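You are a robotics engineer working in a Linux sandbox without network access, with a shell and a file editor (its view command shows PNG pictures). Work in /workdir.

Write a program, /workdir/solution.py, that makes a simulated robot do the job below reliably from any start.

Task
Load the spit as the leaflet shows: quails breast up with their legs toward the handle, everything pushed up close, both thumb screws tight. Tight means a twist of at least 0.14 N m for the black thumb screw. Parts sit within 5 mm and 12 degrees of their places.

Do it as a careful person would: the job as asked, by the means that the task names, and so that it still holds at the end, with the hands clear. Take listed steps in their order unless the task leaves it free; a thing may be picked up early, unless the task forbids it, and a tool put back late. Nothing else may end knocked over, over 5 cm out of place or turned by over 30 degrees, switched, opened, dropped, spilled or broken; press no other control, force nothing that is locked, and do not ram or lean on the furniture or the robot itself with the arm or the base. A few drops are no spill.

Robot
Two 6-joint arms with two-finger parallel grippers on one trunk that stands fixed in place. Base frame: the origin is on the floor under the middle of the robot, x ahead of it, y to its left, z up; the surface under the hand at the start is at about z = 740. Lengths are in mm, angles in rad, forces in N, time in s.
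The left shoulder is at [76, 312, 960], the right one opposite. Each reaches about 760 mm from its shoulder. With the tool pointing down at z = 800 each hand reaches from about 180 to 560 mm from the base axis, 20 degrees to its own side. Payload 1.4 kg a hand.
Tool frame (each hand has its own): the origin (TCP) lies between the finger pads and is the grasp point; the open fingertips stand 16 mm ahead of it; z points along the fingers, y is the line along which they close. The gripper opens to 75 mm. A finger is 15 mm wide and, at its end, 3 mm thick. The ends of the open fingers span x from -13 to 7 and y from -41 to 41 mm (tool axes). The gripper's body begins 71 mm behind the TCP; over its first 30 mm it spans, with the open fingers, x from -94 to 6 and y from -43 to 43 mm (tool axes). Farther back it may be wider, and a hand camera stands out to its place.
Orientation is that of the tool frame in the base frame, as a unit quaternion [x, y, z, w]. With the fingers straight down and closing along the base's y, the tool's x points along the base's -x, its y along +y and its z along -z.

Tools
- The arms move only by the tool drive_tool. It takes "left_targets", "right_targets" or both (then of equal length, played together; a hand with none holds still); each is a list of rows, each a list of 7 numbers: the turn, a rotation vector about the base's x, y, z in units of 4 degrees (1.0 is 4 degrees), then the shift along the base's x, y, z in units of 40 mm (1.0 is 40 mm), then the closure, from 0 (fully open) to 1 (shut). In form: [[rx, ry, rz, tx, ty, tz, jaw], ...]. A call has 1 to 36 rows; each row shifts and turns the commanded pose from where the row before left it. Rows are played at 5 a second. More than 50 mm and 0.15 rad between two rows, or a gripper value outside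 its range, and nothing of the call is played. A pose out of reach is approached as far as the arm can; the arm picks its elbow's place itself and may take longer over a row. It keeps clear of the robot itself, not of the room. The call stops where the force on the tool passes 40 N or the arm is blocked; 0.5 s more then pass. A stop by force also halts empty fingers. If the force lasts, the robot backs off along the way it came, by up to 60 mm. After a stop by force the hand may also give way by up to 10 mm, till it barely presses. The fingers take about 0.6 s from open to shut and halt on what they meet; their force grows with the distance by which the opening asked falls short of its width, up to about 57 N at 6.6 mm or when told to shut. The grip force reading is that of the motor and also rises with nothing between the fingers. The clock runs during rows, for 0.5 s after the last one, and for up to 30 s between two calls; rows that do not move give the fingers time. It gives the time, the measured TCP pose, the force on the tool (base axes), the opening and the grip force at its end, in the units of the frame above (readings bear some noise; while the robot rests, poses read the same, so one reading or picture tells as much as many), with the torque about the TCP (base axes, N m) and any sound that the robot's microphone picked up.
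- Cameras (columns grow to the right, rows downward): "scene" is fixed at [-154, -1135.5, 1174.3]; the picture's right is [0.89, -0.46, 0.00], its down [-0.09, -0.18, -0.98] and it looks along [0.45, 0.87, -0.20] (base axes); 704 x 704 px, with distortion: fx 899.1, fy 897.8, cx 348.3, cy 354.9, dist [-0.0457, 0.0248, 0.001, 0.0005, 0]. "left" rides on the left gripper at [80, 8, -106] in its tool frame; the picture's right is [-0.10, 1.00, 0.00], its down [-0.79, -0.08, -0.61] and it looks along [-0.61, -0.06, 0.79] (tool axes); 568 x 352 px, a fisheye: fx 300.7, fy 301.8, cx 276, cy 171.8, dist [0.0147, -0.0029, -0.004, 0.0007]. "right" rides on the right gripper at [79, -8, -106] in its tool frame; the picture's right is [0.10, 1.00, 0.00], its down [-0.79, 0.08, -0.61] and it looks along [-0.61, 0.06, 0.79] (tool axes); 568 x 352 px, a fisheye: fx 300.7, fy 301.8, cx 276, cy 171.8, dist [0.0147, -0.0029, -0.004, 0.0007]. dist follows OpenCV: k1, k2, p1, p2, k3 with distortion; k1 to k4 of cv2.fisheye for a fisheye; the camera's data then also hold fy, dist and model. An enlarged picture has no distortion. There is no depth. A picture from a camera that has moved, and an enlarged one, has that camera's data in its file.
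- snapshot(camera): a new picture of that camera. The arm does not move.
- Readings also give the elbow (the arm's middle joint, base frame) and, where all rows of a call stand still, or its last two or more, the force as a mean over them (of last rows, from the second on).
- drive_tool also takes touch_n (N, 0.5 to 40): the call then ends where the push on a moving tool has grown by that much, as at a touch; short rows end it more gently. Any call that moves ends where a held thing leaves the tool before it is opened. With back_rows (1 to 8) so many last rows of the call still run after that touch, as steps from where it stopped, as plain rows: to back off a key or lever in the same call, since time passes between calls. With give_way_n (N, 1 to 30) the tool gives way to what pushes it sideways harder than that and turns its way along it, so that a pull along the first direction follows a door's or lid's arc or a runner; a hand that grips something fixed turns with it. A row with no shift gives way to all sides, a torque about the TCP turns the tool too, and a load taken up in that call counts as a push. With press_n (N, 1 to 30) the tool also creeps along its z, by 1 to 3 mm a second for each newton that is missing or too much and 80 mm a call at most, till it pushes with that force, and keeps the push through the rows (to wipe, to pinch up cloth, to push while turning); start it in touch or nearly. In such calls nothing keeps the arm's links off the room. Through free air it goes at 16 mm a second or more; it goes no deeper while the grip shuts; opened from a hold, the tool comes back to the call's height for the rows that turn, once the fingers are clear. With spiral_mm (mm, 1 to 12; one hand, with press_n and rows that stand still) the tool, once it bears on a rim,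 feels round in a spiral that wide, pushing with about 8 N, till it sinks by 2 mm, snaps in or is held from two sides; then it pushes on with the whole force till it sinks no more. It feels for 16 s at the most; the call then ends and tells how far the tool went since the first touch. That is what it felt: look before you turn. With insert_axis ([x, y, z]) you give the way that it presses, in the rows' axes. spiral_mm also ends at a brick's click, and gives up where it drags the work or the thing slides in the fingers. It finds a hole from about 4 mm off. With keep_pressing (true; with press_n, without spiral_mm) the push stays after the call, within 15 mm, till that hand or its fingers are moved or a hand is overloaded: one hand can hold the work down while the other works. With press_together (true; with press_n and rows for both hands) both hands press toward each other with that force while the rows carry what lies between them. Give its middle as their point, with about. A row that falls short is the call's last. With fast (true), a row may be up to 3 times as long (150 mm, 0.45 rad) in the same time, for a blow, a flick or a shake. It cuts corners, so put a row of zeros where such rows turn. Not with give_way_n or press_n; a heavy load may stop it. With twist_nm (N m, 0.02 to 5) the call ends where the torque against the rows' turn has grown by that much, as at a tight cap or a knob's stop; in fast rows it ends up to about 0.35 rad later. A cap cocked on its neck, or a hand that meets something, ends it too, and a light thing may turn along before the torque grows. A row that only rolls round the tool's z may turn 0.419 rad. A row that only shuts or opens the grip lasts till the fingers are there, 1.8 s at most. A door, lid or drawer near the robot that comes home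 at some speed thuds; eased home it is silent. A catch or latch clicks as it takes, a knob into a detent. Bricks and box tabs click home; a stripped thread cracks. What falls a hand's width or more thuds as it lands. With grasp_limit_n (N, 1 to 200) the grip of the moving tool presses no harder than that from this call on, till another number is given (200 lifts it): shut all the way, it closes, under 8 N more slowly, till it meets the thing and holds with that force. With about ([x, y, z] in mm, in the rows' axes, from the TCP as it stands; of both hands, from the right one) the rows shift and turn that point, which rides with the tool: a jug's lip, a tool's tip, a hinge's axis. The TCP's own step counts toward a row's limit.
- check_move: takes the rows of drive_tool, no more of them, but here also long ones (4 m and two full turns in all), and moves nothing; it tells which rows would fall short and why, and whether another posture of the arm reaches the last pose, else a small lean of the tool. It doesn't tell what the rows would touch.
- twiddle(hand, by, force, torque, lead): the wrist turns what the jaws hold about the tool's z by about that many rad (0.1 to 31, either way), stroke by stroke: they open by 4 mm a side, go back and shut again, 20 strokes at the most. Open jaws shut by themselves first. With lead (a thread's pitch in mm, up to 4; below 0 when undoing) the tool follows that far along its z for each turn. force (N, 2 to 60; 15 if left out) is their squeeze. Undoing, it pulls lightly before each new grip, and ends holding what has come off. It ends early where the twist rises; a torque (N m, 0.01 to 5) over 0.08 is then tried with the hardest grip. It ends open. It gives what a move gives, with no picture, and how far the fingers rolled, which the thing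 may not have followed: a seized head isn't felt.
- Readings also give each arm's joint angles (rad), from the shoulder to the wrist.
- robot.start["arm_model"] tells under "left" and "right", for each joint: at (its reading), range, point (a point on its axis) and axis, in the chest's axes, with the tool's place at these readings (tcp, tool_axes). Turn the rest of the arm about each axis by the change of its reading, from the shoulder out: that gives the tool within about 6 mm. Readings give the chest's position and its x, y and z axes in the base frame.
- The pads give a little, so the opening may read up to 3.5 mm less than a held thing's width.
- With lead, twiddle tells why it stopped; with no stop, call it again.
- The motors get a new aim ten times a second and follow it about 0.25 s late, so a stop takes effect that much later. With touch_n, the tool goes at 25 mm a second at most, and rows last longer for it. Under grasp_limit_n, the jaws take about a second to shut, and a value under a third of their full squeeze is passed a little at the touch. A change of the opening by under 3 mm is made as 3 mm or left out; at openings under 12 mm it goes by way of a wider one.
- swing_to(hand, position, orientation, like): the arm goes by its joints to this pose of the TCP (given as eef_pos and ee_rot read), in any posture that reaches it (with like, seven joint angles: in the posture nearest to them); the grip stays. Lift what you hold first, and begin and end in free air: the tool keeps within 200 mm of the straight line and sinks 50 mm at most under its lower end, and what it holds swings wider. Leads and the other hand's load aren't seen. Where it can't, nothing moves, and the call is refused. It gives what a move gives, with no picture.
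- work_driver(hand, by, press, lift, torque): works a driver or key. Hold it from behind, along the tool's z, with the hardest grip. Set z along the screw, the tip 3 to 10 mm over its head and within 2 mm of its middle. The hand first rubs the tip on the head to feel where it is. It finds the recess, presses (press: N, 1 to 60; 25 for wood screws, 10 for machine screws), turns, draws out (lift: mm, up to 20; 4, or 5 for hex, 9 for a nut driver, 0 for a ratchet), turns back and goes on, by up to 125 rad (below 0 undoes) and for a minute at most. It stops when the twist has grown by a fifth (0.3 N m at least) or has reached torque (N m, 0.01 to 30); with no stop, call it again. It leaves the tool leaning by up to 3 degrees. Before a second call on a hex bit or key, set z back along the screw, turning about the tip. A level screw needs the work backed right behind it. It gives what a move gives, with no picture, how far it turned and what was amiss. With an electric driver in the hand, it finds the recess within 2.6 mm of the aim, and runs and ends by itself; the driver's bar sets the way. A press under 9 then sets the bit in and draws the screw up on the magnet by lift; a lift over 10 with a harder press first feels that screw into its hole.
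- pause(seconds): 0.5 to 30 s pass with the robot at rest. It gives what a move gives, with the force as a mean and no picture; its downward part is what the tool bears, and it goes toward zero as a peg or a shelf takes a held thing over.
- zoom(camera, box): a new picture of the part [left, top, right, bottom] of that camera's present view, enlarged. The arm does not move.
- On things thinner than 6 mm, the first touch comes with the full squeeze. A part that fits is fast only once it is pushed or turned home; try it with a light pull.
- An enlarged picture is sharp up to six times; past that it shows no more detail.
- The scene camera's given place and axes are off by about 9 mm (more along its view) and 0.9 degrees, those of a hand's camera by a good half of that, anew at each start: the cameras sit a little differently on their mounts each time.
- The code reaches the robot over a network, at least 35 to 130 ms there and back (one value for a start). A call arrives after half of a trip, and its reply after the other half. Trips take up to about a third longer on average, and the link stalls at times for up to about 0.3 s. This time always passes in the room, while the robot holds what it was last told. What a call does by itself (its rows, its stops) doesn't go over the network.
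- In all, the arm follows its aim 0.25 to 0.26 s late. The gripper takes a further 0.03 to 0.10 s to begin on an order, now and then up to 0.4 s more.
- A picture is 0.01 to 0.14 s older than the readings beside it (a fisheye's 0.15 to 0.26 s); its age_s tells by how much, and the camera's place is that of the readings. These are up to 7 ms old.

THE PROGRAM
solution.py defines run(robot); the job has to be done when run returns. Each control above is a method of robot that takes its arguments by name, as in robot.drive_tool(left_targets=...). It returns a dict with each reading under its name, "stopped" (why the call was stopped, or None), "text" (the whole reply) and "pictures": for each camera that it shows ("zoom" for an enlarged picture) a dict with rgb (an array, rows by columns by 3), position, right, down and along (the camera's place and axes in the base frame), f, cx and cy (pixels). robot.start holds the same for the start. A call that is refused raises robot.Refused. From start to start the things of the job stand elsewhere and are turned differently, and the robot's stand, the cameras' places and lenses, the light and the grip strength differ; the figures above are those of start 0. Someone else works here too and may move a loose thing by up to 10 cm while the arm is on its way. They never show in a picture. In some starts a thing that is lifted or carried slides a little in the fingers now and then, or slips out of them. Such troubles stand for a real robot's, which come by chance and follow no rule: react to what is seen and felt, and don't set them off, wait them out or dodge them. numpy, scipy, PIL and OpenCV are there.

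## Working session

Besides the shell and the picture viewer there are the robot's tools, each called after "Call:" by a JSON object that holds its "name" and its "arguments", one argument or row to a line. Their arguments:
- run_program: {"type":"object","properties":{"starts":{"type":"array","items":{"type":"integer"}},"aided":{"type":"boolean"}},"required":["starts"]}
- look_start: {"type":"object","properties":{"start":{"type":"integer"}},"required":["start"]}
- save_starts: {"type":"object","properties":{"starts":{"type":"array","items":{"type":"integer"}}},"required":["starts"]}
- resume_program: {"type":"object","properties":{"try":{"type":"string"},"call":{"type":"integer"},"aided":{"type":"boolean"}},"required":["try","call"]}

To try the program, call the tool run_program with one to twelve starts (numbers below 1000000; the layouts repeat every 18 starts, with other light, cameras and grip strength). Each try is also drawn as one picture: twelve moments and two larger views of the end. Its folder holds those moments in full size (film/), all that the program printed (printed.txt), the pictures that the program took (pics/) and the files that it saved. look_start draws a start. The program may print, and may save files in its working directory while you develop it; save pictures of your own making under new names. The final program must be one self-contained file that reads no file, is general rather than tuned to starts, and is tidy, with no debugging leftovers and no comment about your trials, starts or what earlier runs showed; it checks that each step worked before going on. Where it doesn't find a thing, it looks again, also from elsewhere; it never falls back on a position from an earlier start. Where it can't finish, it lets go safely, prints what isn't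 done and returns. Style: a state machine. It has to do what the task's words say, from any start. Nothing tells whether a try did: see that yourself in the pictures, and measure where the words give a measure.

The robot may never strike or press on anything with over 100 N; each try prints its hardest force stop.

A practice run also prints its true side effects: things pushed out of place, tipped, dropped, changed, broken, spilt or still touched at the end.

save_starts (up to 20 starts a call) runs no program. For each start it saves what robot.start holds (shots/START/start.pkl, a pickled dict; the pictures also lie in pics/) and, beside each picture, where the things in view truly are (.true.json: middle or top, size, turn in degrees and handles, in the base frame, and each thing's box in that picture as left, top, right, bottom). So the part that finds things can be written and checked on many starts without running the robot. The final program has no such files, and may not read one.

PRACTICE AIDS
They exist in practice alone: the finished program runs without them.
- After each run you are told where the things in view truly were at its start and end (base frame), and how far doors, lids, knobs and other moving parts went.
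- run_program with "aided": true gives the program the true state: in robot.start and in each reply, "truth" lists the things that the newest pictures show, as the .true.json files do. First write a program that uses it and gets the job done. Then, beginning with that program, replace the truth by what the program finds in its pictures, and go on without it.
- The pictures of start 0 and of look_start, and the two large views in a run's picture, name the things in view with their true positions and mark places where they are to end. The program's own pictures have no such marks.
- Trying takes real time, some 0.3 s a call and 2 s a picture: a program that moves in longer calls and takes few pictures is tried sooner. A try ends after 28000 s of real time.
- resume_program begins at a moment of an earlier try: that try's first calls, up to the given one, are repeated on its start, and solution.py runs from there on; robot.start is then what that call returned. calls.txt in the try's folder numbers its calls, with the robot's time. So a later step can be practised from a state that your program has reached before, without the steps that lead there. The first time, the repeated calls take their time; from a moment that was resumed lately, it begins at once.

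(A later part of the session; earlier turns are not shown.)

```bash
cd /workdir && cat src/j_scan.py
```

```text
# ---------------------------------------------------------------------------
# Finding things: a map of the table made from many wide views
# ---------------------------------------------------------------------------
class Map:
    """The table from above. tint: brightness, red against green and green against blue, all against the table's."""
    STEP, CORNER, SIZE = 2.0, np.array([180.0, -720.0]), (350, 720)

    def __init__(self, views, border=None):
        self.views = views
        self.places = self.CORNER + self.STEP * np.stack(np.indices(self.SIZE), -1)
        points = np.dstack([self.places, np.full(self.SIZE, TABLE + 8)])
        layers = np.full((*self.SIZE, 4, len(views)), 255, np.uint8)
        for k, view in enumerate(views):
            near = norm(points - view.eye) < 600
            pixels = np.full((*self.SIZE, 2), -1.0)
            pixels[near] = view.project(points[near])
            edges = norm(view.slopes(1.0))
            edges = cv2.GaussianBlur(np.clip(edges - 2.5 * np.median(edges), 0, 0.08), (0, 0), 2.5)
            shown = view.shows(pixels)
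            layers[shown, :, k] = sample(np.dstack([view.rgb, 2500 * edges]), pixels)[shown].round()
        layers.sort(kind="stable")
        count = (layers[..., 3:, :] < 255).sum(-1, keepdims=True)
        known = count[..., 0, 0] >= 2
        middle = np.take_along_axis(layers, np.maximum(count - 1, 0) // 2, -1)[..., 0].astype(np.float32)
        colour = np.log(middle[..., :3] + 25)
        central = known & (np.abs(self.places - (480, 0)) < (120, 500)).all(-1)
        colour -= np.median(colour[central if border is None else known], axis=0)
        self.tint = colour @ np.array([[1 / 3, 1, 0], [1 / 3, -1, 1], [1 / 3, 0, -1]]) * known[..., None]
        self.edges = np.minimum(middle[..., 3] / 100, 1) * known
        self.border = self.table_border(known) if border is None else border
        self.open = self.footprint([self.border[:, 0]], 12)
        self.edges *= cv2.erode(self.open, np.ones((25, 25), np.uint8), borderValue=0)

    def table_border(self, known):
        plain = known & (self.edges < 0.2) & (self.tint[..., 1:].sum(-1) < 0.27) & (self.tint[..., 0] > -0.55)
        labels = cv2.connectedComponents(cv2.erode(plain.astype(np.uint8), np.ones((7, 7), np.uint8)))[1]
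        return cv2.convexHull(self.places[labels == np.bincount(labels[labels > 0]).argmax()].astype(np.float32))

    def footprint(self, outlines, grow=0.0, corner=CORNER, size=SIZE, filled=True):
        mask = np.zeros(size, np.uint8)
        for outline in outlines:
            hull = cv2.convexHull(np.rint((outline[:, 1::-1] - corner[::-1]) / self.STEP).astype(np.int32))
            cv2.fillConvexPoly(mask, hull, int(filled))
            cv2.polylines(mask, [hull], True, 1, 1 + int(2 * grow / self.STEP))
        return mask.astype(np.float32)

    def likeness(self, tint, spread):
        """Where the map has about a tint, near edges."""
        return np.exp(-0.5 * norm((self.tint - tint) / spread) ** 2) * np.minimum(8 * cv2.blur(self.edges, (21, 21)), 1)

    def strike_out(self, thing):
        """Takes a thing out of the search; of one that parts may lie on, only its edge."""
        if thing.name == "leaflet":
            self.open *= 1 - self.footprint([apply(thing.T, [(-210, 0, 0), (210, 0, 0), (290, 400, 0), (-290, 400, 0)])], 10)
        elif thing.name in ("stand", "holder", "tray"):
            self.edges *= 1 - self.footprint([apply(thing.T, thing.shape.pieces[0])], 9, filled=False)
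        elif thing.low[2] < TABLE + 25:
            self.open *= 1 - self.footprint([apply(thing.T, piece) for piece in thing.shape.pieces], 8)

    def spots(self, score, pieces, yaws, contrast=1.0, least=0.1, apart=30):
        """Yields level poses at which the pieces cover much of a score and their surroundings little, best first."""
        half = int((max(norm(piece[:, :2]).max() for piece in pieces) + 14) / self.STEP)
        window = np.full(2, -half * self.STEP), (2 * half + 1,) * 2
        best, which = np.zeros(self.SIZE, np.float32), np.zeros(self.SIZE)
        for yaw in yaws:
            inner, outer = (self.footprint([piece @ turn(yaw * EZ).T for piece in pieces], grow, *window) for grow in (0, 12))
            kernel = inner / inner.sum() - contrast * (outer - inner) / (outer - inner).sum()
            response = cv2.filter2D(score.astype(np.float32), -1, kernel, borderType=cv2.BORDER_CONSTANT)
            best, which = np.maximum(best, response), np.where(response > best, yaw, which)
        while (best * self.open).max() > least:
            peak = np.unravel_index((best * self.open).argmax(), self.SIZE)
            best[norm(self.places - self.places[peak]) < apart] = 0
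            yield pose(turn(which[peak] * EZ), np.r_[self.places[peak], TABLE])

    def spots_of(self, name):
        """Yields the likely places of a part that has a colour of its own; without a name, of anything with edges."""
        if name in ("quail", "handle"):
            return self.spots(self.likeness(*TINTS[name]), kind_of(name).shape.pieces, HALF_CIRCLE[::5], 0.7, 0.12, 40)
        score, contrast = (self.likeness(*TINTS[name]), 0.7) if name else (self.edges * self.open, 0.4)
        return self.spots(score, upright(lathe([(0, 12)])), [0.0], contrast, 0.12, 22)

    def views_at(self, point, count):
        """The nearest views that show a point."""
        return sorted((view for view in self.views if view.shows(view.project(point[None]), 12)[0]),
                      key=lambda view: norm(view.eye - point))[:count]


TINTS = {"stand": ((-0.69, -0.21, 0.02), (0.25, 0.08, 0.08)), "holder": ((0, -0.43, -0.25), (0.3, 0.15, 0.12)),
         "bearing": ((-0.3, 0.16, 0.56), (0.35, 0.12, 0.2)), "handle": ((-0.34, 0.26, 0.21), (0.25, 0.09, 0.09)),
         "quail": ((0.1, 0.1, 0.035), (0.2, 0.035, 0.04)), "screw": ((-0.9, 0, 0), (0.35, 0.09, 0.09))}
HALF_CIRCLE = np.arange(60) * np.pi / 60
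TO_THE_RIGHT = np.arange(-12, 13) * 0.04 - np.pi / 2


def find_stand(chart):
    for spot in chart.spots(chart.likeness(*TINTS["stand"]), STAND.pieces[:1], TO_THE_RIGHT[9:16]):
        T, found = search(STAND, swung(shifted(spot, ROD_HEIGHT * EZ), EZ, np.arange(-3, 4) * 0.04), grid([30, 14, 16]),
                          chart.views_at(spot[:3, 3], 10), (0.02, 0.02, 0.05, 8, 8, 8), spans=(5, 4, 3, 2))
        if found > 0.35:
            return T
    raise Missing("the stand is not seen")


def find_furniture(chart, rod):
    """The leaflet, the holder and the tray, as far as they are in view."""
    brightness = cv2.blur(chart.tint[..., 0], (5, 15))
    brightening = np.clip((np.roll(brightness, -11, 0) - np.roll(brightness, 11, 0)) / 0.25, 0, 1) * chart.edges
    things = []
    for name, shape, height, score, pieces, yaws in (
            ("leaflet", LEAFLET, 0, brightening * (chart.places[..., 0] > rod.place[0] - 40),
             [block((-210, -1, 0), (210, 1, 0)).reshape(-1, 3)], TO_THE_RIGHT),
            ("holder", HOLDER, 9, chart.likeness(*TINTS["holder"]), HOLDER.pieces, HALF_CIRCLE),
            ("tray", TRAY, 7, chart.edges, TRAY.pieces[1:], HALF_CIRCLE)):
        for spot in itertools.islice(chart.spots(score * chart.open, pieces, yaws, 0.2, 0.5), 1):
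            T, _ = search(shape, swung(shifted(spot, height * EZ), EZ, (0, -0.025, 0.025)), grid([12, 12, 0]),
                          chart.views_at(spot[:3, 3], 14), (0.005, 0.005, 0.04, 8, 8, 1.5), 1, spans=(5, 4, 3, 2))
            things.append(Thing(name, shape, T))
            chart.strike_out(things[-1])
    return things


def levelling(points):
    """The move of the frame that brings points, which lie on the table, to the table's height."""
    middle = np.mean(points, 0)
    rows, heights = np.c_[np.ones(len(points)), (points - middle)[:, :2]], points[:, 2] - TABLE
    plane = np.array([np.median(heights), 0, 0])
    for scale in (6, 3, 2, 2):
        weighted = rows.T / (1 + ((heights - rows @ plane) / scale) ** 2) ** 2
        plane = np.linalg.solve(weighted @ rows + np.diag([0, 1, 1]) / 0.012 ** 2, weighted @ heights)
    return shifted(turned(np.eye(4), np.array([-plane[2], plane[1], 0]), middle), -plane[0] * EZ)


PARTS = collections.Counter({"quail": 3, "handle": 1, "bearing": 1, "screw": 2, "end fork": 2, "double fork": 2})


class Finder(Hands):
    """Finding the spit and its parts."""

    def __init__(self, robot):
        super().__init__(robot)
        self.rod, self.length = None, ROD_LENGTH

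    def move_frame(self, move, views=()):
        for view in views:
            view.T = move @ view.T
        for thing in self.world.things[1:]:
            thing.put(move @ thing.T)
        for arm in self.arms:
            arm.base = move @ arm.base

    def look_round(self):
        """Calibrates the arms and finds the stand; returns the views."""
        self.world, self.rod = World(), None
        for arm in self.arms:
            arm.regain_aim()
        shots = survey(self.arms)
        calibrate(self.arms, shots)
        views = [shot[3] for shot in shots]
        T = find_stand(Map(views))
        self.rod = Thing("rod", ROD, T)
        self.world.things += [Thing("stand", STAND, T), self.rod]
        self.move_frame(levelling(apply(T, [-ROD_HEIGHT * EZ])), views)
        return views

    def level(self):
        """Sets the frame level with the table that the parts lie on."""
        feet = [thing.place - (kind_of(thing.name).rests[0][2, 3] + 4 * (thing.name == "quail")) * EZ
                for thing in self.world.named(*PARTS)]
        self.move_frame(levelling(np.array(feet + [self.rod.place - ROD_HEIGHT * EZ])))

    def look_again(self):
        """Looks over the whole table for the parts that are not where they were thought to be."""
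        for arm in self.arms:
            self.use(arm, FULL_OPENING)
        for arm in self.arms:
            self.world.travel(arm, SURVEY_JOINTS[0])
        self.take_stock(self.chart_table([shot[3] for shot in survey(self.arms)]))

    def look_near(self, place):
        """Looks round a place for the parts that are not where they were thought to be."""
        arm, point, views = self.nearest_arm(place), np.r_[place[:2], TABLE + 15], []
        self.use(arm, FULL_OPENING)
        for _ in range(5):
            self.world.travel(arm, self.world.viewpoint(arm, point, (), [unit(point - view.eye) for view in views], 240))
            views.append(arm.snapshot())
        chart = self.chart(views, self.world.border)
        chart.open *= norm(chart.places - place[:2]) < 170
        self.take_stock(chart, trusting=True)

    def chart(self, views, border=None):
        tall = [thing for thing in self.world.things[1:] if thing.high[2] > TABLE + 75 and thing.name != "leaflet"]
        for view in views:
            view.cover(tall, TABLE + 25)
        return Map(views, border)

    def chart_table(self, views):
        """Maps the whole table and places the furniture on it."""
        chart, world = self.chart(views), self.world
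        world.border = chart.border
        world.things = [thing for thing in world.things if thing.name not in ("leaflet", "holder", "tray")]
        world.things += find_furniture(chart, self.rod)
        return chart

    def take_stock(self, chart, trusting=False):
        """Forgets the parts that have gone from their places, and finds those that are lacking.

        If trusting, a clear fit to the map's views will do; else each find is checked from close by."""
        world, doubtful = self.world, []
        for thing in self.on_table():
            near = world.screen(chart.views_at(thing.place, 7), thing.place, 50, [thing])
            if len(near) > 3 and locate(thing.name, [thing.T], grid([4, 4, 0]), near, lying(thing.name))[1] < 0.28:
                world.things.remove(thing)
        for thing in world.things[1:]:
            chart.strike_out(thing)
        for name in ("quail", "handle", "bearing", "screw", None):
            for spot in itertools.islice(chart.spots_of(name), PARTS[name] + 2 if name else 12):
                names = [lacking for lacking in self.lacking() if name in (lacking, None)]
                near = chart.views_at(spot[:3, 3], 7)
                if names and len(near) > 2:
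                    found, lead, thing = self.identify(spot[:3, 3], names, near)
                    if found > 0.45:
                        chart.strike_out(thing)
                    if trusting and found > 0.48 + 0.06 * (thing.name == "screw") and lead > 0.08:
                        world.things.append(thing)
                    else:
                        doubtful.append((found + 0.1 * bool(name), thing.place if found > 0.4 else spot[:3, 3]))
        tried = []
        for _, place in sorted(doubtful, key=lambda entry: -entry[0]):
            place = np.r_[place[:2], TABLE]
            known = tried + [thing.place for thing in self.on_table()]
            if self.lacking() and len(tried) < 3 + 2 * len(self.lacking()) + len(known) * trusting and \
                    all(norm((place - other)[:2]) > 24 for other in known):
                tried.append(place)
                found, _, thing = self.identify(place, self.lacking(), self.close_views(place + 16 * EZ, 150, 3))
                if found > kind_of(thing.name).sure:
                    world.things.append(thing)

    def on_table(self):
        return [thing for thing in self.world.named(*PARTS) if thing.low[2] < TABLE + 25]

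    def lacking(self):
        return list(PARTS - collections.Counter(thing.name for thing in self.world.things))

    def identify(self, spot, names, views):
        """The named part that fits best near a spot, after the share of its edges found and its lead over the others."""
        fits = []
        for name in names:
            found, T = fit_at_spot(name, spot, self.world.screen(views, spot, 70), name in self.upset)
            thing = Thing(name, kind_of(name).shape, T)
            fits.append((found * (self.world.gap([thing], enough=1.0) > -8), thing))
        fits.sort(key=lambda entry: -entry[0])
        return fits[0][0], fits[0][0] - (fits[1][0] if fits[1:] else 0), fits[0][1]

    def measure_rod(self):
        stand, = self.world.named("stand")
        ends = []
        for arm, shape, s, size, reach in ((self.arms[0], COLLAR, 0, 110, [8, 8, 6]),
                                           (self.arms[1], ROD_END, ROD_LENGTH, 130, [26, 14, 8])):
            guess = self.rod.T @ pose(None, s * EX)
            views = self.close_views(apply(guess, (-15 if s else 10, 0, 0)), size, 3, [self.rod], arm)
            T, found = search(shape, [guess], grid(reach), views, (0.02, 0.01, 0.03, 8, 8, 8))
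            if found < 0.35:
                raise Trouble("the rod is not seen clearly")
            ends.append(T[:3, 3])
        along = unit(ends[1] - ends[0])
        self.length = norm(ends[1] - ends[0])
        self.rod.put(pose(axes_from(np.cross(EZ, along), np.cross(along, np.cross(EZ, along))), ends[0]))
        stand.put(self.rod.T)
```

```bash
cd /workdir && cat src/k_rod.py src/l_screws.py
```

```text
# ---------------------------------------------------------------------------
# Working along the rod (s: mm from the collar)
# ---------------------------------------------------------------------------
Step = collections.namedtuple("Step", "name seat flip entry")
Step.__doc__ = """entry: how far before its seat a part meets the tines or the quail before it."""
LEAFLET_STEPS = [Step("bearing", 12, UNTURNED, 0), Step("end fork", 35, UNTURNED, 0), Step("quail", 93, UNTURNED, 35),
                 Step("double fork", 147, UNTURNED, 20), Step("quail", 201, UNTURNED, 35),
                 Step("double fork", 255, UNTURNED, 20), Step("quail", 309, UNTURNED, 35),
                 Step("end fork", 367, HALF_TURN, 20), Step("handle", 428, UNTURNED, 0)]
QUAIL_REAR_WALLS, QUAIL_SAG, TIPPED = 29.0, 1.5, 0.2


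class Loader(Finder):
    """Threading parts onto the rod and pushing them home."""

    def __init__(self, robot):
        super().__init__(robot)
        self.loaded = []

    @property
    def along(self):
        return self.rod.T[:3, 0]

    def slot(self, s, aside=0.0, height=0.0):
        return self.rod.T @ pose(None, (s, aside, height))

    def on_rod(self, T):
        return inverse(self.rod.T) @ T

    def station(self, T):
        return self.on_rod(T)[0, 3]

    def roll(self, T):
        return np.arcsin(self.on_rod(T)[2, 1])

    def across_sight(self, eye):
        return unit(np.cross(eye - self.rod.place, self.along))

    def rod_error(self, view, s, covers):
        """How far across the line of sight a view shows the rod from its known place."""
        stations = np.arange(max(s - 130, 2), min(s + 130, self.length - POINT_LENGTH), 1.5)
        across, shifts = self.across_sight(view.eye), np.arange(-22, 23) * 0.25
        eye, scores, lines = apply(inverse(self.rod.T), view.eye), -0.004 * shifts ** 2, 0
        for corner in square(0, 4, 4):
            points = apply(self.rod.T, stations[:, None] * EX + corner)
            keep = view.shows(view.project(points), 4) & ((eye * corner).max() > 20)
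            for thing in covers:
                keep[keep] = ~thing.hides(points[keep], view.eye, 1.5)
            if keep.sum() >= 7:
                pixels = view.project(points[keep, None] + shifts[:, None] * across)
                normals = unit(view.project(points[keep] + self.along) - view.project(points[keep]))[:, ::-1] * [1, -1]
                slopes = sample(view.slopes(max(0.9, 0.3 * view.scale(points[keep].mean(0)))), pixels)
                strength = norm(np.einsum("nskc,nk->nsc", slopes.reshape(*pixels.shape, 3), normals))
                crest = strength / np.maximum(cv2.dilate(strength, np.ones((1, 7), np.uint8)), 1e-6)
                scores += (crest ** 2 * strength ** 2 / (strength ** 2 + FAINT_EDGE ** 2)).mean(0)
                lines += 1
        return across * shifts[scores.argmax()] * (lines > 1 and scores.max() > 0.45 * lines)

    def sight(self, arm, threaded):
        """Measures where the held part is against the rod, and takes the difference into the grasp."""
        view = self.check_hold(arm, may_pivot=not threaded)
        T = arm.held_pose
        T = shifted(T, -self.rod_error(view, self.station(T), self.loaded + [Thing("", arm.held.shape, T)]))
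        if threaded:
            inward = np.cross(self.along, self.across_sight(view.eye))
            T = shifted(T, inward * (-0.8 * QUAIL_SAG - self.on_rod(T)[2, 3]) / inward[2])
        arm.grasp = inverse(T) @ arm.tool

    def anchor(self, arm):
        """Takes into the grasp that the rod runs through the middle of the held part."""
        T = arm.held_pose
        arm.grasp = inverse(pose(T[:3, :3], self.slot(self.station(T))[:3, 3])) @ arm.tool

    def stops(self, step):
        """Where a part waits before the point, and where it is safely on the rod."""
        lead = -apply(step.flip, kind_of(step.name).shape.corners)[:, 0].min()
        return self.length + lead + 22, max(self.length - 32, step.seat)

    def can_pass(self, arm, tool, width, name, margin=0.09):
        """Whether a hand at work on the rod reaches a pose, can draw back from it, and clears what lies on the table."""
        ignored = [thing for thing in self.world.things if thing.low[2] > TABLE + 40 or thing is arm.held or
                   (name == "handle" and thing.name in PARTS)]
        return all(arm.reach(backed(tool, back), margin) is not None for back in (0, 25)) and \
            self.world.gap(hand_at(tool, width + 8), ignored, 5.0) > 2.5

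    def rod_mounts(self, step):
        kind, mounts = kind_of(step.name), []
        waiting, safe = self.stops(step)
        for arm, option in itertools.product(self.arms, kind.mounts):
            if all(self.can_pass(arm, self.slot(s) @ option.T, option.width, step.name, 0.1)
                   for s in np.linspace(waiting, safe - 8, 4)):
                flips = [step.flip @ alike for alike in kind.alike]
                mounts += [Mount(arm, option._replace(T=inverse(flip) @ option.T), flip) for flip in flips]
        return mounts

    def thread(self, arm, step, flip):
        """Brings the held part over the rod's point."""
        waiting, safe = self.stops(step)
        mouth = self.length + kind_of(step.name).half
        self.go(arm, self.slot(waiting) @ flip @ arm.grasp)
        for lift, roll in ((0, 0), (2.5, 0.1), (-2.5, -0.1)):
            arm.glide(self.slot(mouth + 9) @ flip @ arm.grasp)
            self.sight(arm, False)
            start = self.slot(mouth + 5, 0, lift) @ pose(turn(roll * EX)) @ flip @ arm.grasp
            arm.glide(start, 5)
            arm.settle(start, 1.3, 4, [self.along])
            if arm.slide(start, -self.along, 28, 4, 10) > 24:
                arm.slide(self.slot(mouth - 23) @ flip @ arm.grasp, -self.along, mouth - 23 - safe, 6, 25)
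                if self.station(arm.held_pose) < safe + 15:
                    return
        if step.name == "handle":  # Its outside does not tell how its square socket lies: the other way, then.
            arm.grasp = pose(turn(np.pi / 4 * EX)) @ arm.grasp
        raise Trouble("the %s does not go onto the rod" % step.name)

    def farthest(self, arm, option, width, name, s, goal):
        """How far toward the goal an arm can take a grip, given in the rod's frame."""
        while s > goal and self.can_pass(arm, self.slot(max(s - 4, goal)) @ option, width, name):
            s -= 4
        return max(s, goal)

    def best_reach(self, thing, options, s, goal):
        """The arm and the grip that get a part farthest toward the goal, and how far that is."""
        skip, ranked = [self.rod, thing] + self.loaded, []
        for arm, option in itertools.product(self.arms, options):
            cost = grip_cost(self.world, arm, self.slot(s), option, skip)
            if np.isfinite(cost):
                end = self.farthest(arm, option.T, option.width, thing.name, s, goal)
                if self.world.gap(hand_at(self.slot(end) @ option.T, option.width + 8), skip, 3.0) > 2:
                    ranked.append((cost + 0.04 * (end - goal) + (end > goal), len(ranked), arm, option, end))
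        if not ranked or min(ranked)[4] > max(s - 8, goal):
            raise Trouble("no hand reaches the %s on the rod" % thing.name)
        return min(ranked)[2:]

    def regrip(self, thing, step, flip):
        """Takes hold of a part that is on the rod; returns the arm."""
        seen, s, soft = thing.T, self.station(thing.T), step.name == "quail"
        arm, option, _ = self.best_reach(thing, kind_of(step.name).mounts, s, min(s, step.seat - 6))
        option = option._replace(T=inverse(flip) @ option.T, spare=18 if soft or s > step.seat + 22 else 9)
        thing.put(self.slot(s, *self.on_rod(seen)[1:3, 3] * soft) @ flip)
        self.take(arm, thing, option, look=False)
        if soft:
            arm.grasp = inverse(seen) @ arm.tool
            self.sight(arm, True)
        else:
            arm.grasp = option.T
        return arm

    def upright(self, arm, flip):
        """The held part's turn in the rod's frame, set straight; a quail that has tipped keeps its roll."""
        roll = self.roll(arm.held_pose)
        return pose(turn(roll * EX)) if arm.held.name == "quail" and abs(roll) > TIPPED else flip

    def carry(self, arm, step, flip):
        """Takes the held part along the rod; tells whether this hand can go on to its seat."""
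        soft, s = step.name == "quail", self.station(arm.held_pose)
        if not soft:
            self.anchor(arm)
        elif abs(self.roll(arm.held_pose)) > TIPPED:
            return False
        end = self.farthest(arm, flip @ arm.grasp, arm.width, step.name, s, step.seat - 6)
        stop = max(end, step.seat + (step.entry + 8 if step.entry else -6 if step.name == "handle" else 16))
        if s > stop + 3:
            arm.slide(self.slot(s, 0, -QUAIL_SAG * soft) @ flip @ arm.grasp, -self.along, s - stop, 6, free=s - step.seat)
        return end <= step.seat + (-2 if soft else 6) and self.station(arm.held_pose) < stop + 10

    def tines_aside(self, distance):
        """How far to the side the last part loaded points, at a distance behind its middle."""
        T = self.on_rod(self.loaded[-1].T)
        return T[1, 3] * (self.loaded[-1].name == "quail") + distance * T[1, 0] / T[0, 0]

    def spike(self, arm, step):
        """Pushes the held quail onto the tines before it and up to its seat, feeling to both sides if need be."""
        first, aside = step.seat + step.entry + 6, 0.0
        if self.station(arm.held_pose) > first - 16:
            for offset in (0, 2.2, -2.2, 4.4, -4.4, 1.1, -1.1, 6.6, -6.6):
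                aim = self.slot(first, self.tines_aside(44) + offset, -QUAIL_SAG)
                arm.glide(aim @ arm.grasp, 6)
                if offset in (0, 4.4, 1.1):
                    self.sight(arm, True)
                arm.settle(aim @ arm.grasp, 0.9, 4, [self.along, EZ])
                if arm.slide(aim @ arm.grasp, -self.along, 22, 3, 11) > 18:
                    aside = 0.5 * offset
                    break
            else:
                raise Trouble("the tines do not go into the quail")
        arm.grasp = pose(None, aside * EY) @ arm.grasp
        s = self.station(arm.held_pose)
        arm.slide(self.slot(s, 0, -QUAIL_SAG) @ arm.grasp, -self.along, s - step.seat + 8, 4, 12)

    def stab(self, arm, step, flip):
        """Pushes the held fork's tines into the quail before it, as far as the finger between them allows."""
        first = step.seat + step.entry + 6
        for offset in (0, 2, -2, 4, -4, 1, -1):
            pointing = pose(turn(-np.clip((self.tines_aside(QUAIL_REAR_WALLS) + offset) / 42, -0.12, 0.12) * EZ - 0.015 * EY))
            self.anchor(arm)
            arm.glide(self.slot(first) @ pointing @ flip @ arm.grasp, 6)
            self.anchor(arm)
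            start = self.slot(first) @ pointing @ flip @ arm.grasp
            arm.settle(start, 0.9, 4, self.rod.T[:3, :3].T)
            self.anchor(arm)
            start = self.slot(first) @ pointing @ flip @ arm.grasp
            if arm.slide(start, -self.along, first - step.seat - 7, 3, 10) > first - step.seat - 12:
                return
        raise Trouble("the tines do not go into the quail")

    def leave_on_rod(self, arm, flip, seated):
        """Lets go of a part on the rod. A quail tips unless it is first set down on the rod's middle."""
        soft = arm.held.name == "quail"
        if soft:
            arm.glide(shifted(arm.tool, -2.5 * EZ), 3, load=np.r_[np.zeros(5), -1.0])
            if not seated:
                self.sight(arm, True)
            s, _, height = self.on_rod(arm.held_pose)[:3, 3]
            goal = self.slot(s, -0.8 * arm.tool[:3, 2] @ self.rod.T[:3, 1], height) @ self.upright(arm, flip) @ arm.grasp
            if norm(difference(goal, arm.tool)[3:]) > 3:
                arm.glide(goal, 4)
            arm.settle(goal, 1.2, 3, [self.along])
        self.let_go(arm, 22 if soft else 6 if seated else 10)

    def push_home(self, thing, step, flip, force):
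        """Pushes a part along the rod with the tips of the shut fingers until it stops."""
        for _ in range(3):
            s = self.station(thing.T) + 8
            arm, option, end = self.best_reach(thing, fingertips(step.name), s, step.seat - 9)
            start = self.slot(s) @ option.T
            self.use(arm, 0)
            self.go(arm, backed(start, 25))
            arm.glide(start, 8)
            arm.settle(start, 1.5, 3, [self.along])
            got = arm.slide(start, -self.along, s - end, force, 12, free=s - step.seat - 3)
            thing.put(self.slot(s - got) @ flip)
            arm.withdraw(7 * self.along - 4 * arm.tool[:3, 2])
            arm.withdraw(-25 * arm.tool[:3, 2])
            if got < s - end - 3 or end < step.seat - 4:
                return

    def measure_on_rod(self, things, reach=8):
        """Looks at neighbouring parts on the rod; the last of them may be reach mm from where it is thought to be."""
        ends = [self.station(things[0].T) - kind_of(things[0].name).half,
                self.station(things[-1].T) + kind_of(things[-1].name).half]
        middle, size = self.slot(np.mean(ends))[:3, 3], ends[1] - ends[0] + 60 + 2 * reach
        covers = list(dict.fromkeys(self.loaded + things))
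        views = self.close_views(middle, size, 2, covers + [self.rod], wishes=[unit(self.rod.T[:3, 1] - 1.1 * EZ), -EZ])
        for view in views:
            view.T = shifted(view.T, -self.rod_error(view, np.mean(ends), covers))
        for thing in things[::-1]:
            soft, seen = thing.name == "quail", self.on_rod(thing.T)
            flip = max((a @ b for a in (UNTURNED, HALF_TURN) for b in QUARTER_ROLLS), key=lambda T: np.trace(T.T @ seen))
            guesses = [self.slot(seen[0, 3], -15 * roll * soft, -QUAIL_SAG * soft) @ pose(turn(yaw * EZ) @ turn(roll * EX)) @ flip
                       for yaw in (0, -0.08, 0.08) for roll in ((0, -0.4, 0.4) if soft else (0,))]
            self.world.screen(views, thing.place, view_size(thing) / 2, [thing] + [self.rod] * soft)
            T, found = locate(thing.name, guesses, grid([reach, 4 * soft, 0], 1.0) @ self.rod.T[:3, :3].T, views,
                              (0.1, 0.02, 0.07, 4, 3 if soft else 0.5, 1 if soft else 0.5))
            if found < 0.75 * kind_of(thing.name).sure:
                raise Missing("the %s is not seen on the rod" % thing.name)
            thing.put(T)

    def sits_level(self, thing):
        T = self.on_rod(thing.T)
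        return thing.name != "quail" or (abs(self.roll(thing.T)) < TIPPED and abs(T[1, 3]) < 3.8 and abs(T[1, 0]) < 0.14)


# ---------------------------------------------------------------------------
# The thumb screws
# ---------------------------------------------------------------------------
LEAD_IN, THREAD_TRAVEL, PITCH = 3.5, 4.7, 0.8
AZIMUTHS = np.arange(-16, 16) * np.pi / 16


class Screwer(Loader):
    """Standing the thumb screws in the end forks' bosses and turning them tight."""

    def screw_mounts(self, world, fork):
        kind, mounts = kind_of("screw"), []
        for arm, option in itertools.product(self.arms, kind.mounts):
            if self.best_azimuth(world, arm, fork, option)[0] < 4:
                mounts += [Mount(arm, option._replace(T=inverse(flip) @ option.T), flip) for flip in kind.alike]
        return mounts

    def best_azimuth(self, world, arm, fork, option):
        """The cost of standing a screw in the fork's boss from the best side, and that side."""
        knob, skip = apply(fork.T, (0, 0, BOSS_TOP + SCREW_REACH)), (fork, arm.held)
        low, high = ([grip_cost(world, arm, standing(knob + lift * EZ, azimuth), option, skip) for azimuth in AZIMUTHS]
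                     for lift in (-LEAD_IN, 16))
        costs = np.maximum(low, np.maximum(np.roll(high, 2), np.roll(high, -2)))
        return costs.min(), AZIMUTHS[costs.argmin()]

    def find_boss(self, fork, views, held, spread):
        """Measures an end fork from views taken by the hand that holds a screw."""
        for view, screw in zip(self.world.screen(views, fork.place, 40, [fork, held[0]]), held[1]):
            view.screens.append(screw)
        T, found = locate(fork.name, [fork.T], grid([4, 2, 2], 1.0) @ fork.T[:3, :3].T, views, spread)
        if found < 0.3:
            raise Trouble("the end fork's boss is not seen")
        return T

    def insert(self, arm, fork, flip):
        """Stands the held screw in the fork's boss."""
        cost, azimuth = self.best_azimuth(self.world, arm, fork, Grip(flip @ arm.grasp, arm.width, 0))
        if not np.isfinite(cost):
            raise Trouble("the screw is not held well for the boss")
        top = apply(fork.T, BOSS_TOP * EZ)

        def over(height, swing=0.0):
            return standing(top + (SCREW_REACH + height) * EZ, azimuth + swing) @ flip @ arm.grasp

        def look():
            views.append(arm.zoom(top, 80))
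            screws.append(Thing("", SCREW, arm.held_pose))

        views, screws = [], []
        for swing in (0.4, -0.4, 0.0):
            self.go(arm, over(16, swing))
            look()
        T = self.find_boss(fork, views, (arm.held, screws), (0.05, 0.01, 0.05, 3, 2, 2))
        top = apply(T, BOSS_TOP * EZ)
        outward = np.array([np.cos(azimuth), np.sin(azimuth), 0])
        for offset in (0, 1.2, -1.2, 2.4, -2.4, 0.6, -0.6, 1.8, -1.8, 3.4, -3.4):
            arm.glide(over(4), 5)
            self.check_hold(arm)
            look()
            seen = apply(self.find_boss(fork, views[-1:], (arm.held, screws[-1:]), (0.02, 0.01, 0.02, 2, 1, 2)), BOSS_TOP * EZ)
            top = seen + outward * (outward @ (top - seen))
            start = shifted(over(2), offset * outward)
            arm.settle(start, 0.6, 6, [EZ])
            if arm.slide(start, -EZ, 4.5 + LEAD_IN, 1.5, 3) > 2 + 0.6 * LEAD_IN:
                return
        raise Trouble("the screw does not go into the boss")

    def measure_screw(self, screw, fork):
        """Looks at a screw in its boss and returns how deep its tip is in."""
        views = self.views_of(screw, 3)
        T, found = locate("screw", [screw.T], grid([5, 5, 6], 1.0), views, (0.01, 0.1, 0.1, 3, 3, 3))
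        if found < kind_of("screw").sure:
            raise Missing("the screw does not stand in its boss")
        screw.put(T)
        self.world.screen(views, fork.place, 40, [fork])
        T, found = locate(fork.name, [fork.T], grid([4, 2, 2], 1.0) @ fork.T[:3, :3].T, views, (0.08, 0.02, 0.05, 3, 2, 2))
        if found > 0.3:
            fork.put(T)
        return BOSS_TOP - apply(inverse(fork.T) @ screw.T, SCREW_REACH * EX)[2]

    def best_swing(self, screw, fork):
        """The arm, the grip and the azimuths of the longest clear stroke round the knob."""
        strokes = []
        for arm, tilt in itertools.product(self.arms, (0.15, 0.3, 0.5, 0.7, 0.9, 1.1)):
            option, run = knob_grip(tilt)._replace(spare=12), []
            for azimuth in np.r_[AZIMUTHS[::-1], AZIMUTHS[::-1] - 2 * np.pi]:
                T = standing(screw.place - 2 * EZ, azimuth)
                run = run + [azimuth] if grip_cost(self.world, arm, T, option, (screw, fork)) < 3 else []
                strokes.append((min(len(run), 15) - 4 * tilt, len(strokes), arm, option, run[-15:]))
        _, _, arm, option, run = max(strokes)
        if len(run) < 4:
            raise Trouble("no hand can turn the screw")
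        return arm, option, run[0], run[-1]

    def tighten(self, screw, fork, strokes=60):
        """Turns a screw stroke by stroke, until it twice holds against the twist."""
        arm, option, first, last = self.best_swing(screw, fork)
        knob, held_up = screw.place.copy(), 0

        def arc(start, end, step):
            return [arm.reach(standing(knob, start + (end - start) * share) @ option.T, 0.0)
                    for share in eased(abs(end - start) / step)]

        def azimuth():
            y = arm.tool[:3, 1]
            return first - (first + 1 - np.arctan2(-y[0], y[1])) % (2 * np.pi) + 1

        self.use(arm, option.width + option.spare)
        self.go(arm, backed(standing(knob, first) @ option.T, APPROACH))
        arm.glide(standing(knob, first) @ option.T, 8)
        for _ in range(strokes):
            arm.settle(standing(knob, first) @ option.T, 1.0, 3, [EZ])
            arm.set_fingers(0, grasp_limit_n=30)
            if abs(arm.width + 1 - option.width) > 3:
                raise Trouble("the fingers missed the screw's knob")
            arm.follow(arc(first, max(last, first - 0.8), 0.05) if held_up else arc(first, last, 0.1), twist_nm=0.25)
            turned_by = first - azimuth()
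            held_up = (held_up + 1 if turned_by < 0.5 else 1) if arm.stopped else 0
            knob[2] = max(knob[2] - PITCH * turned_by / (2 * np.pi), screw.place[2] - THREAD_TRAVEL)
            arm.set_fingers(option.width + option.spare)
            if not arm.in_step:
                arm.regain_aim()
            if held_up == 2:
                break
            arm.follow(arc(azimuth(), first, 0.125))
        screw.put(pose(screw.T[:3, :3], knob))
        arm.withdraw(-35 * arm.tool[:3, 2])
        return held_up == 2
```

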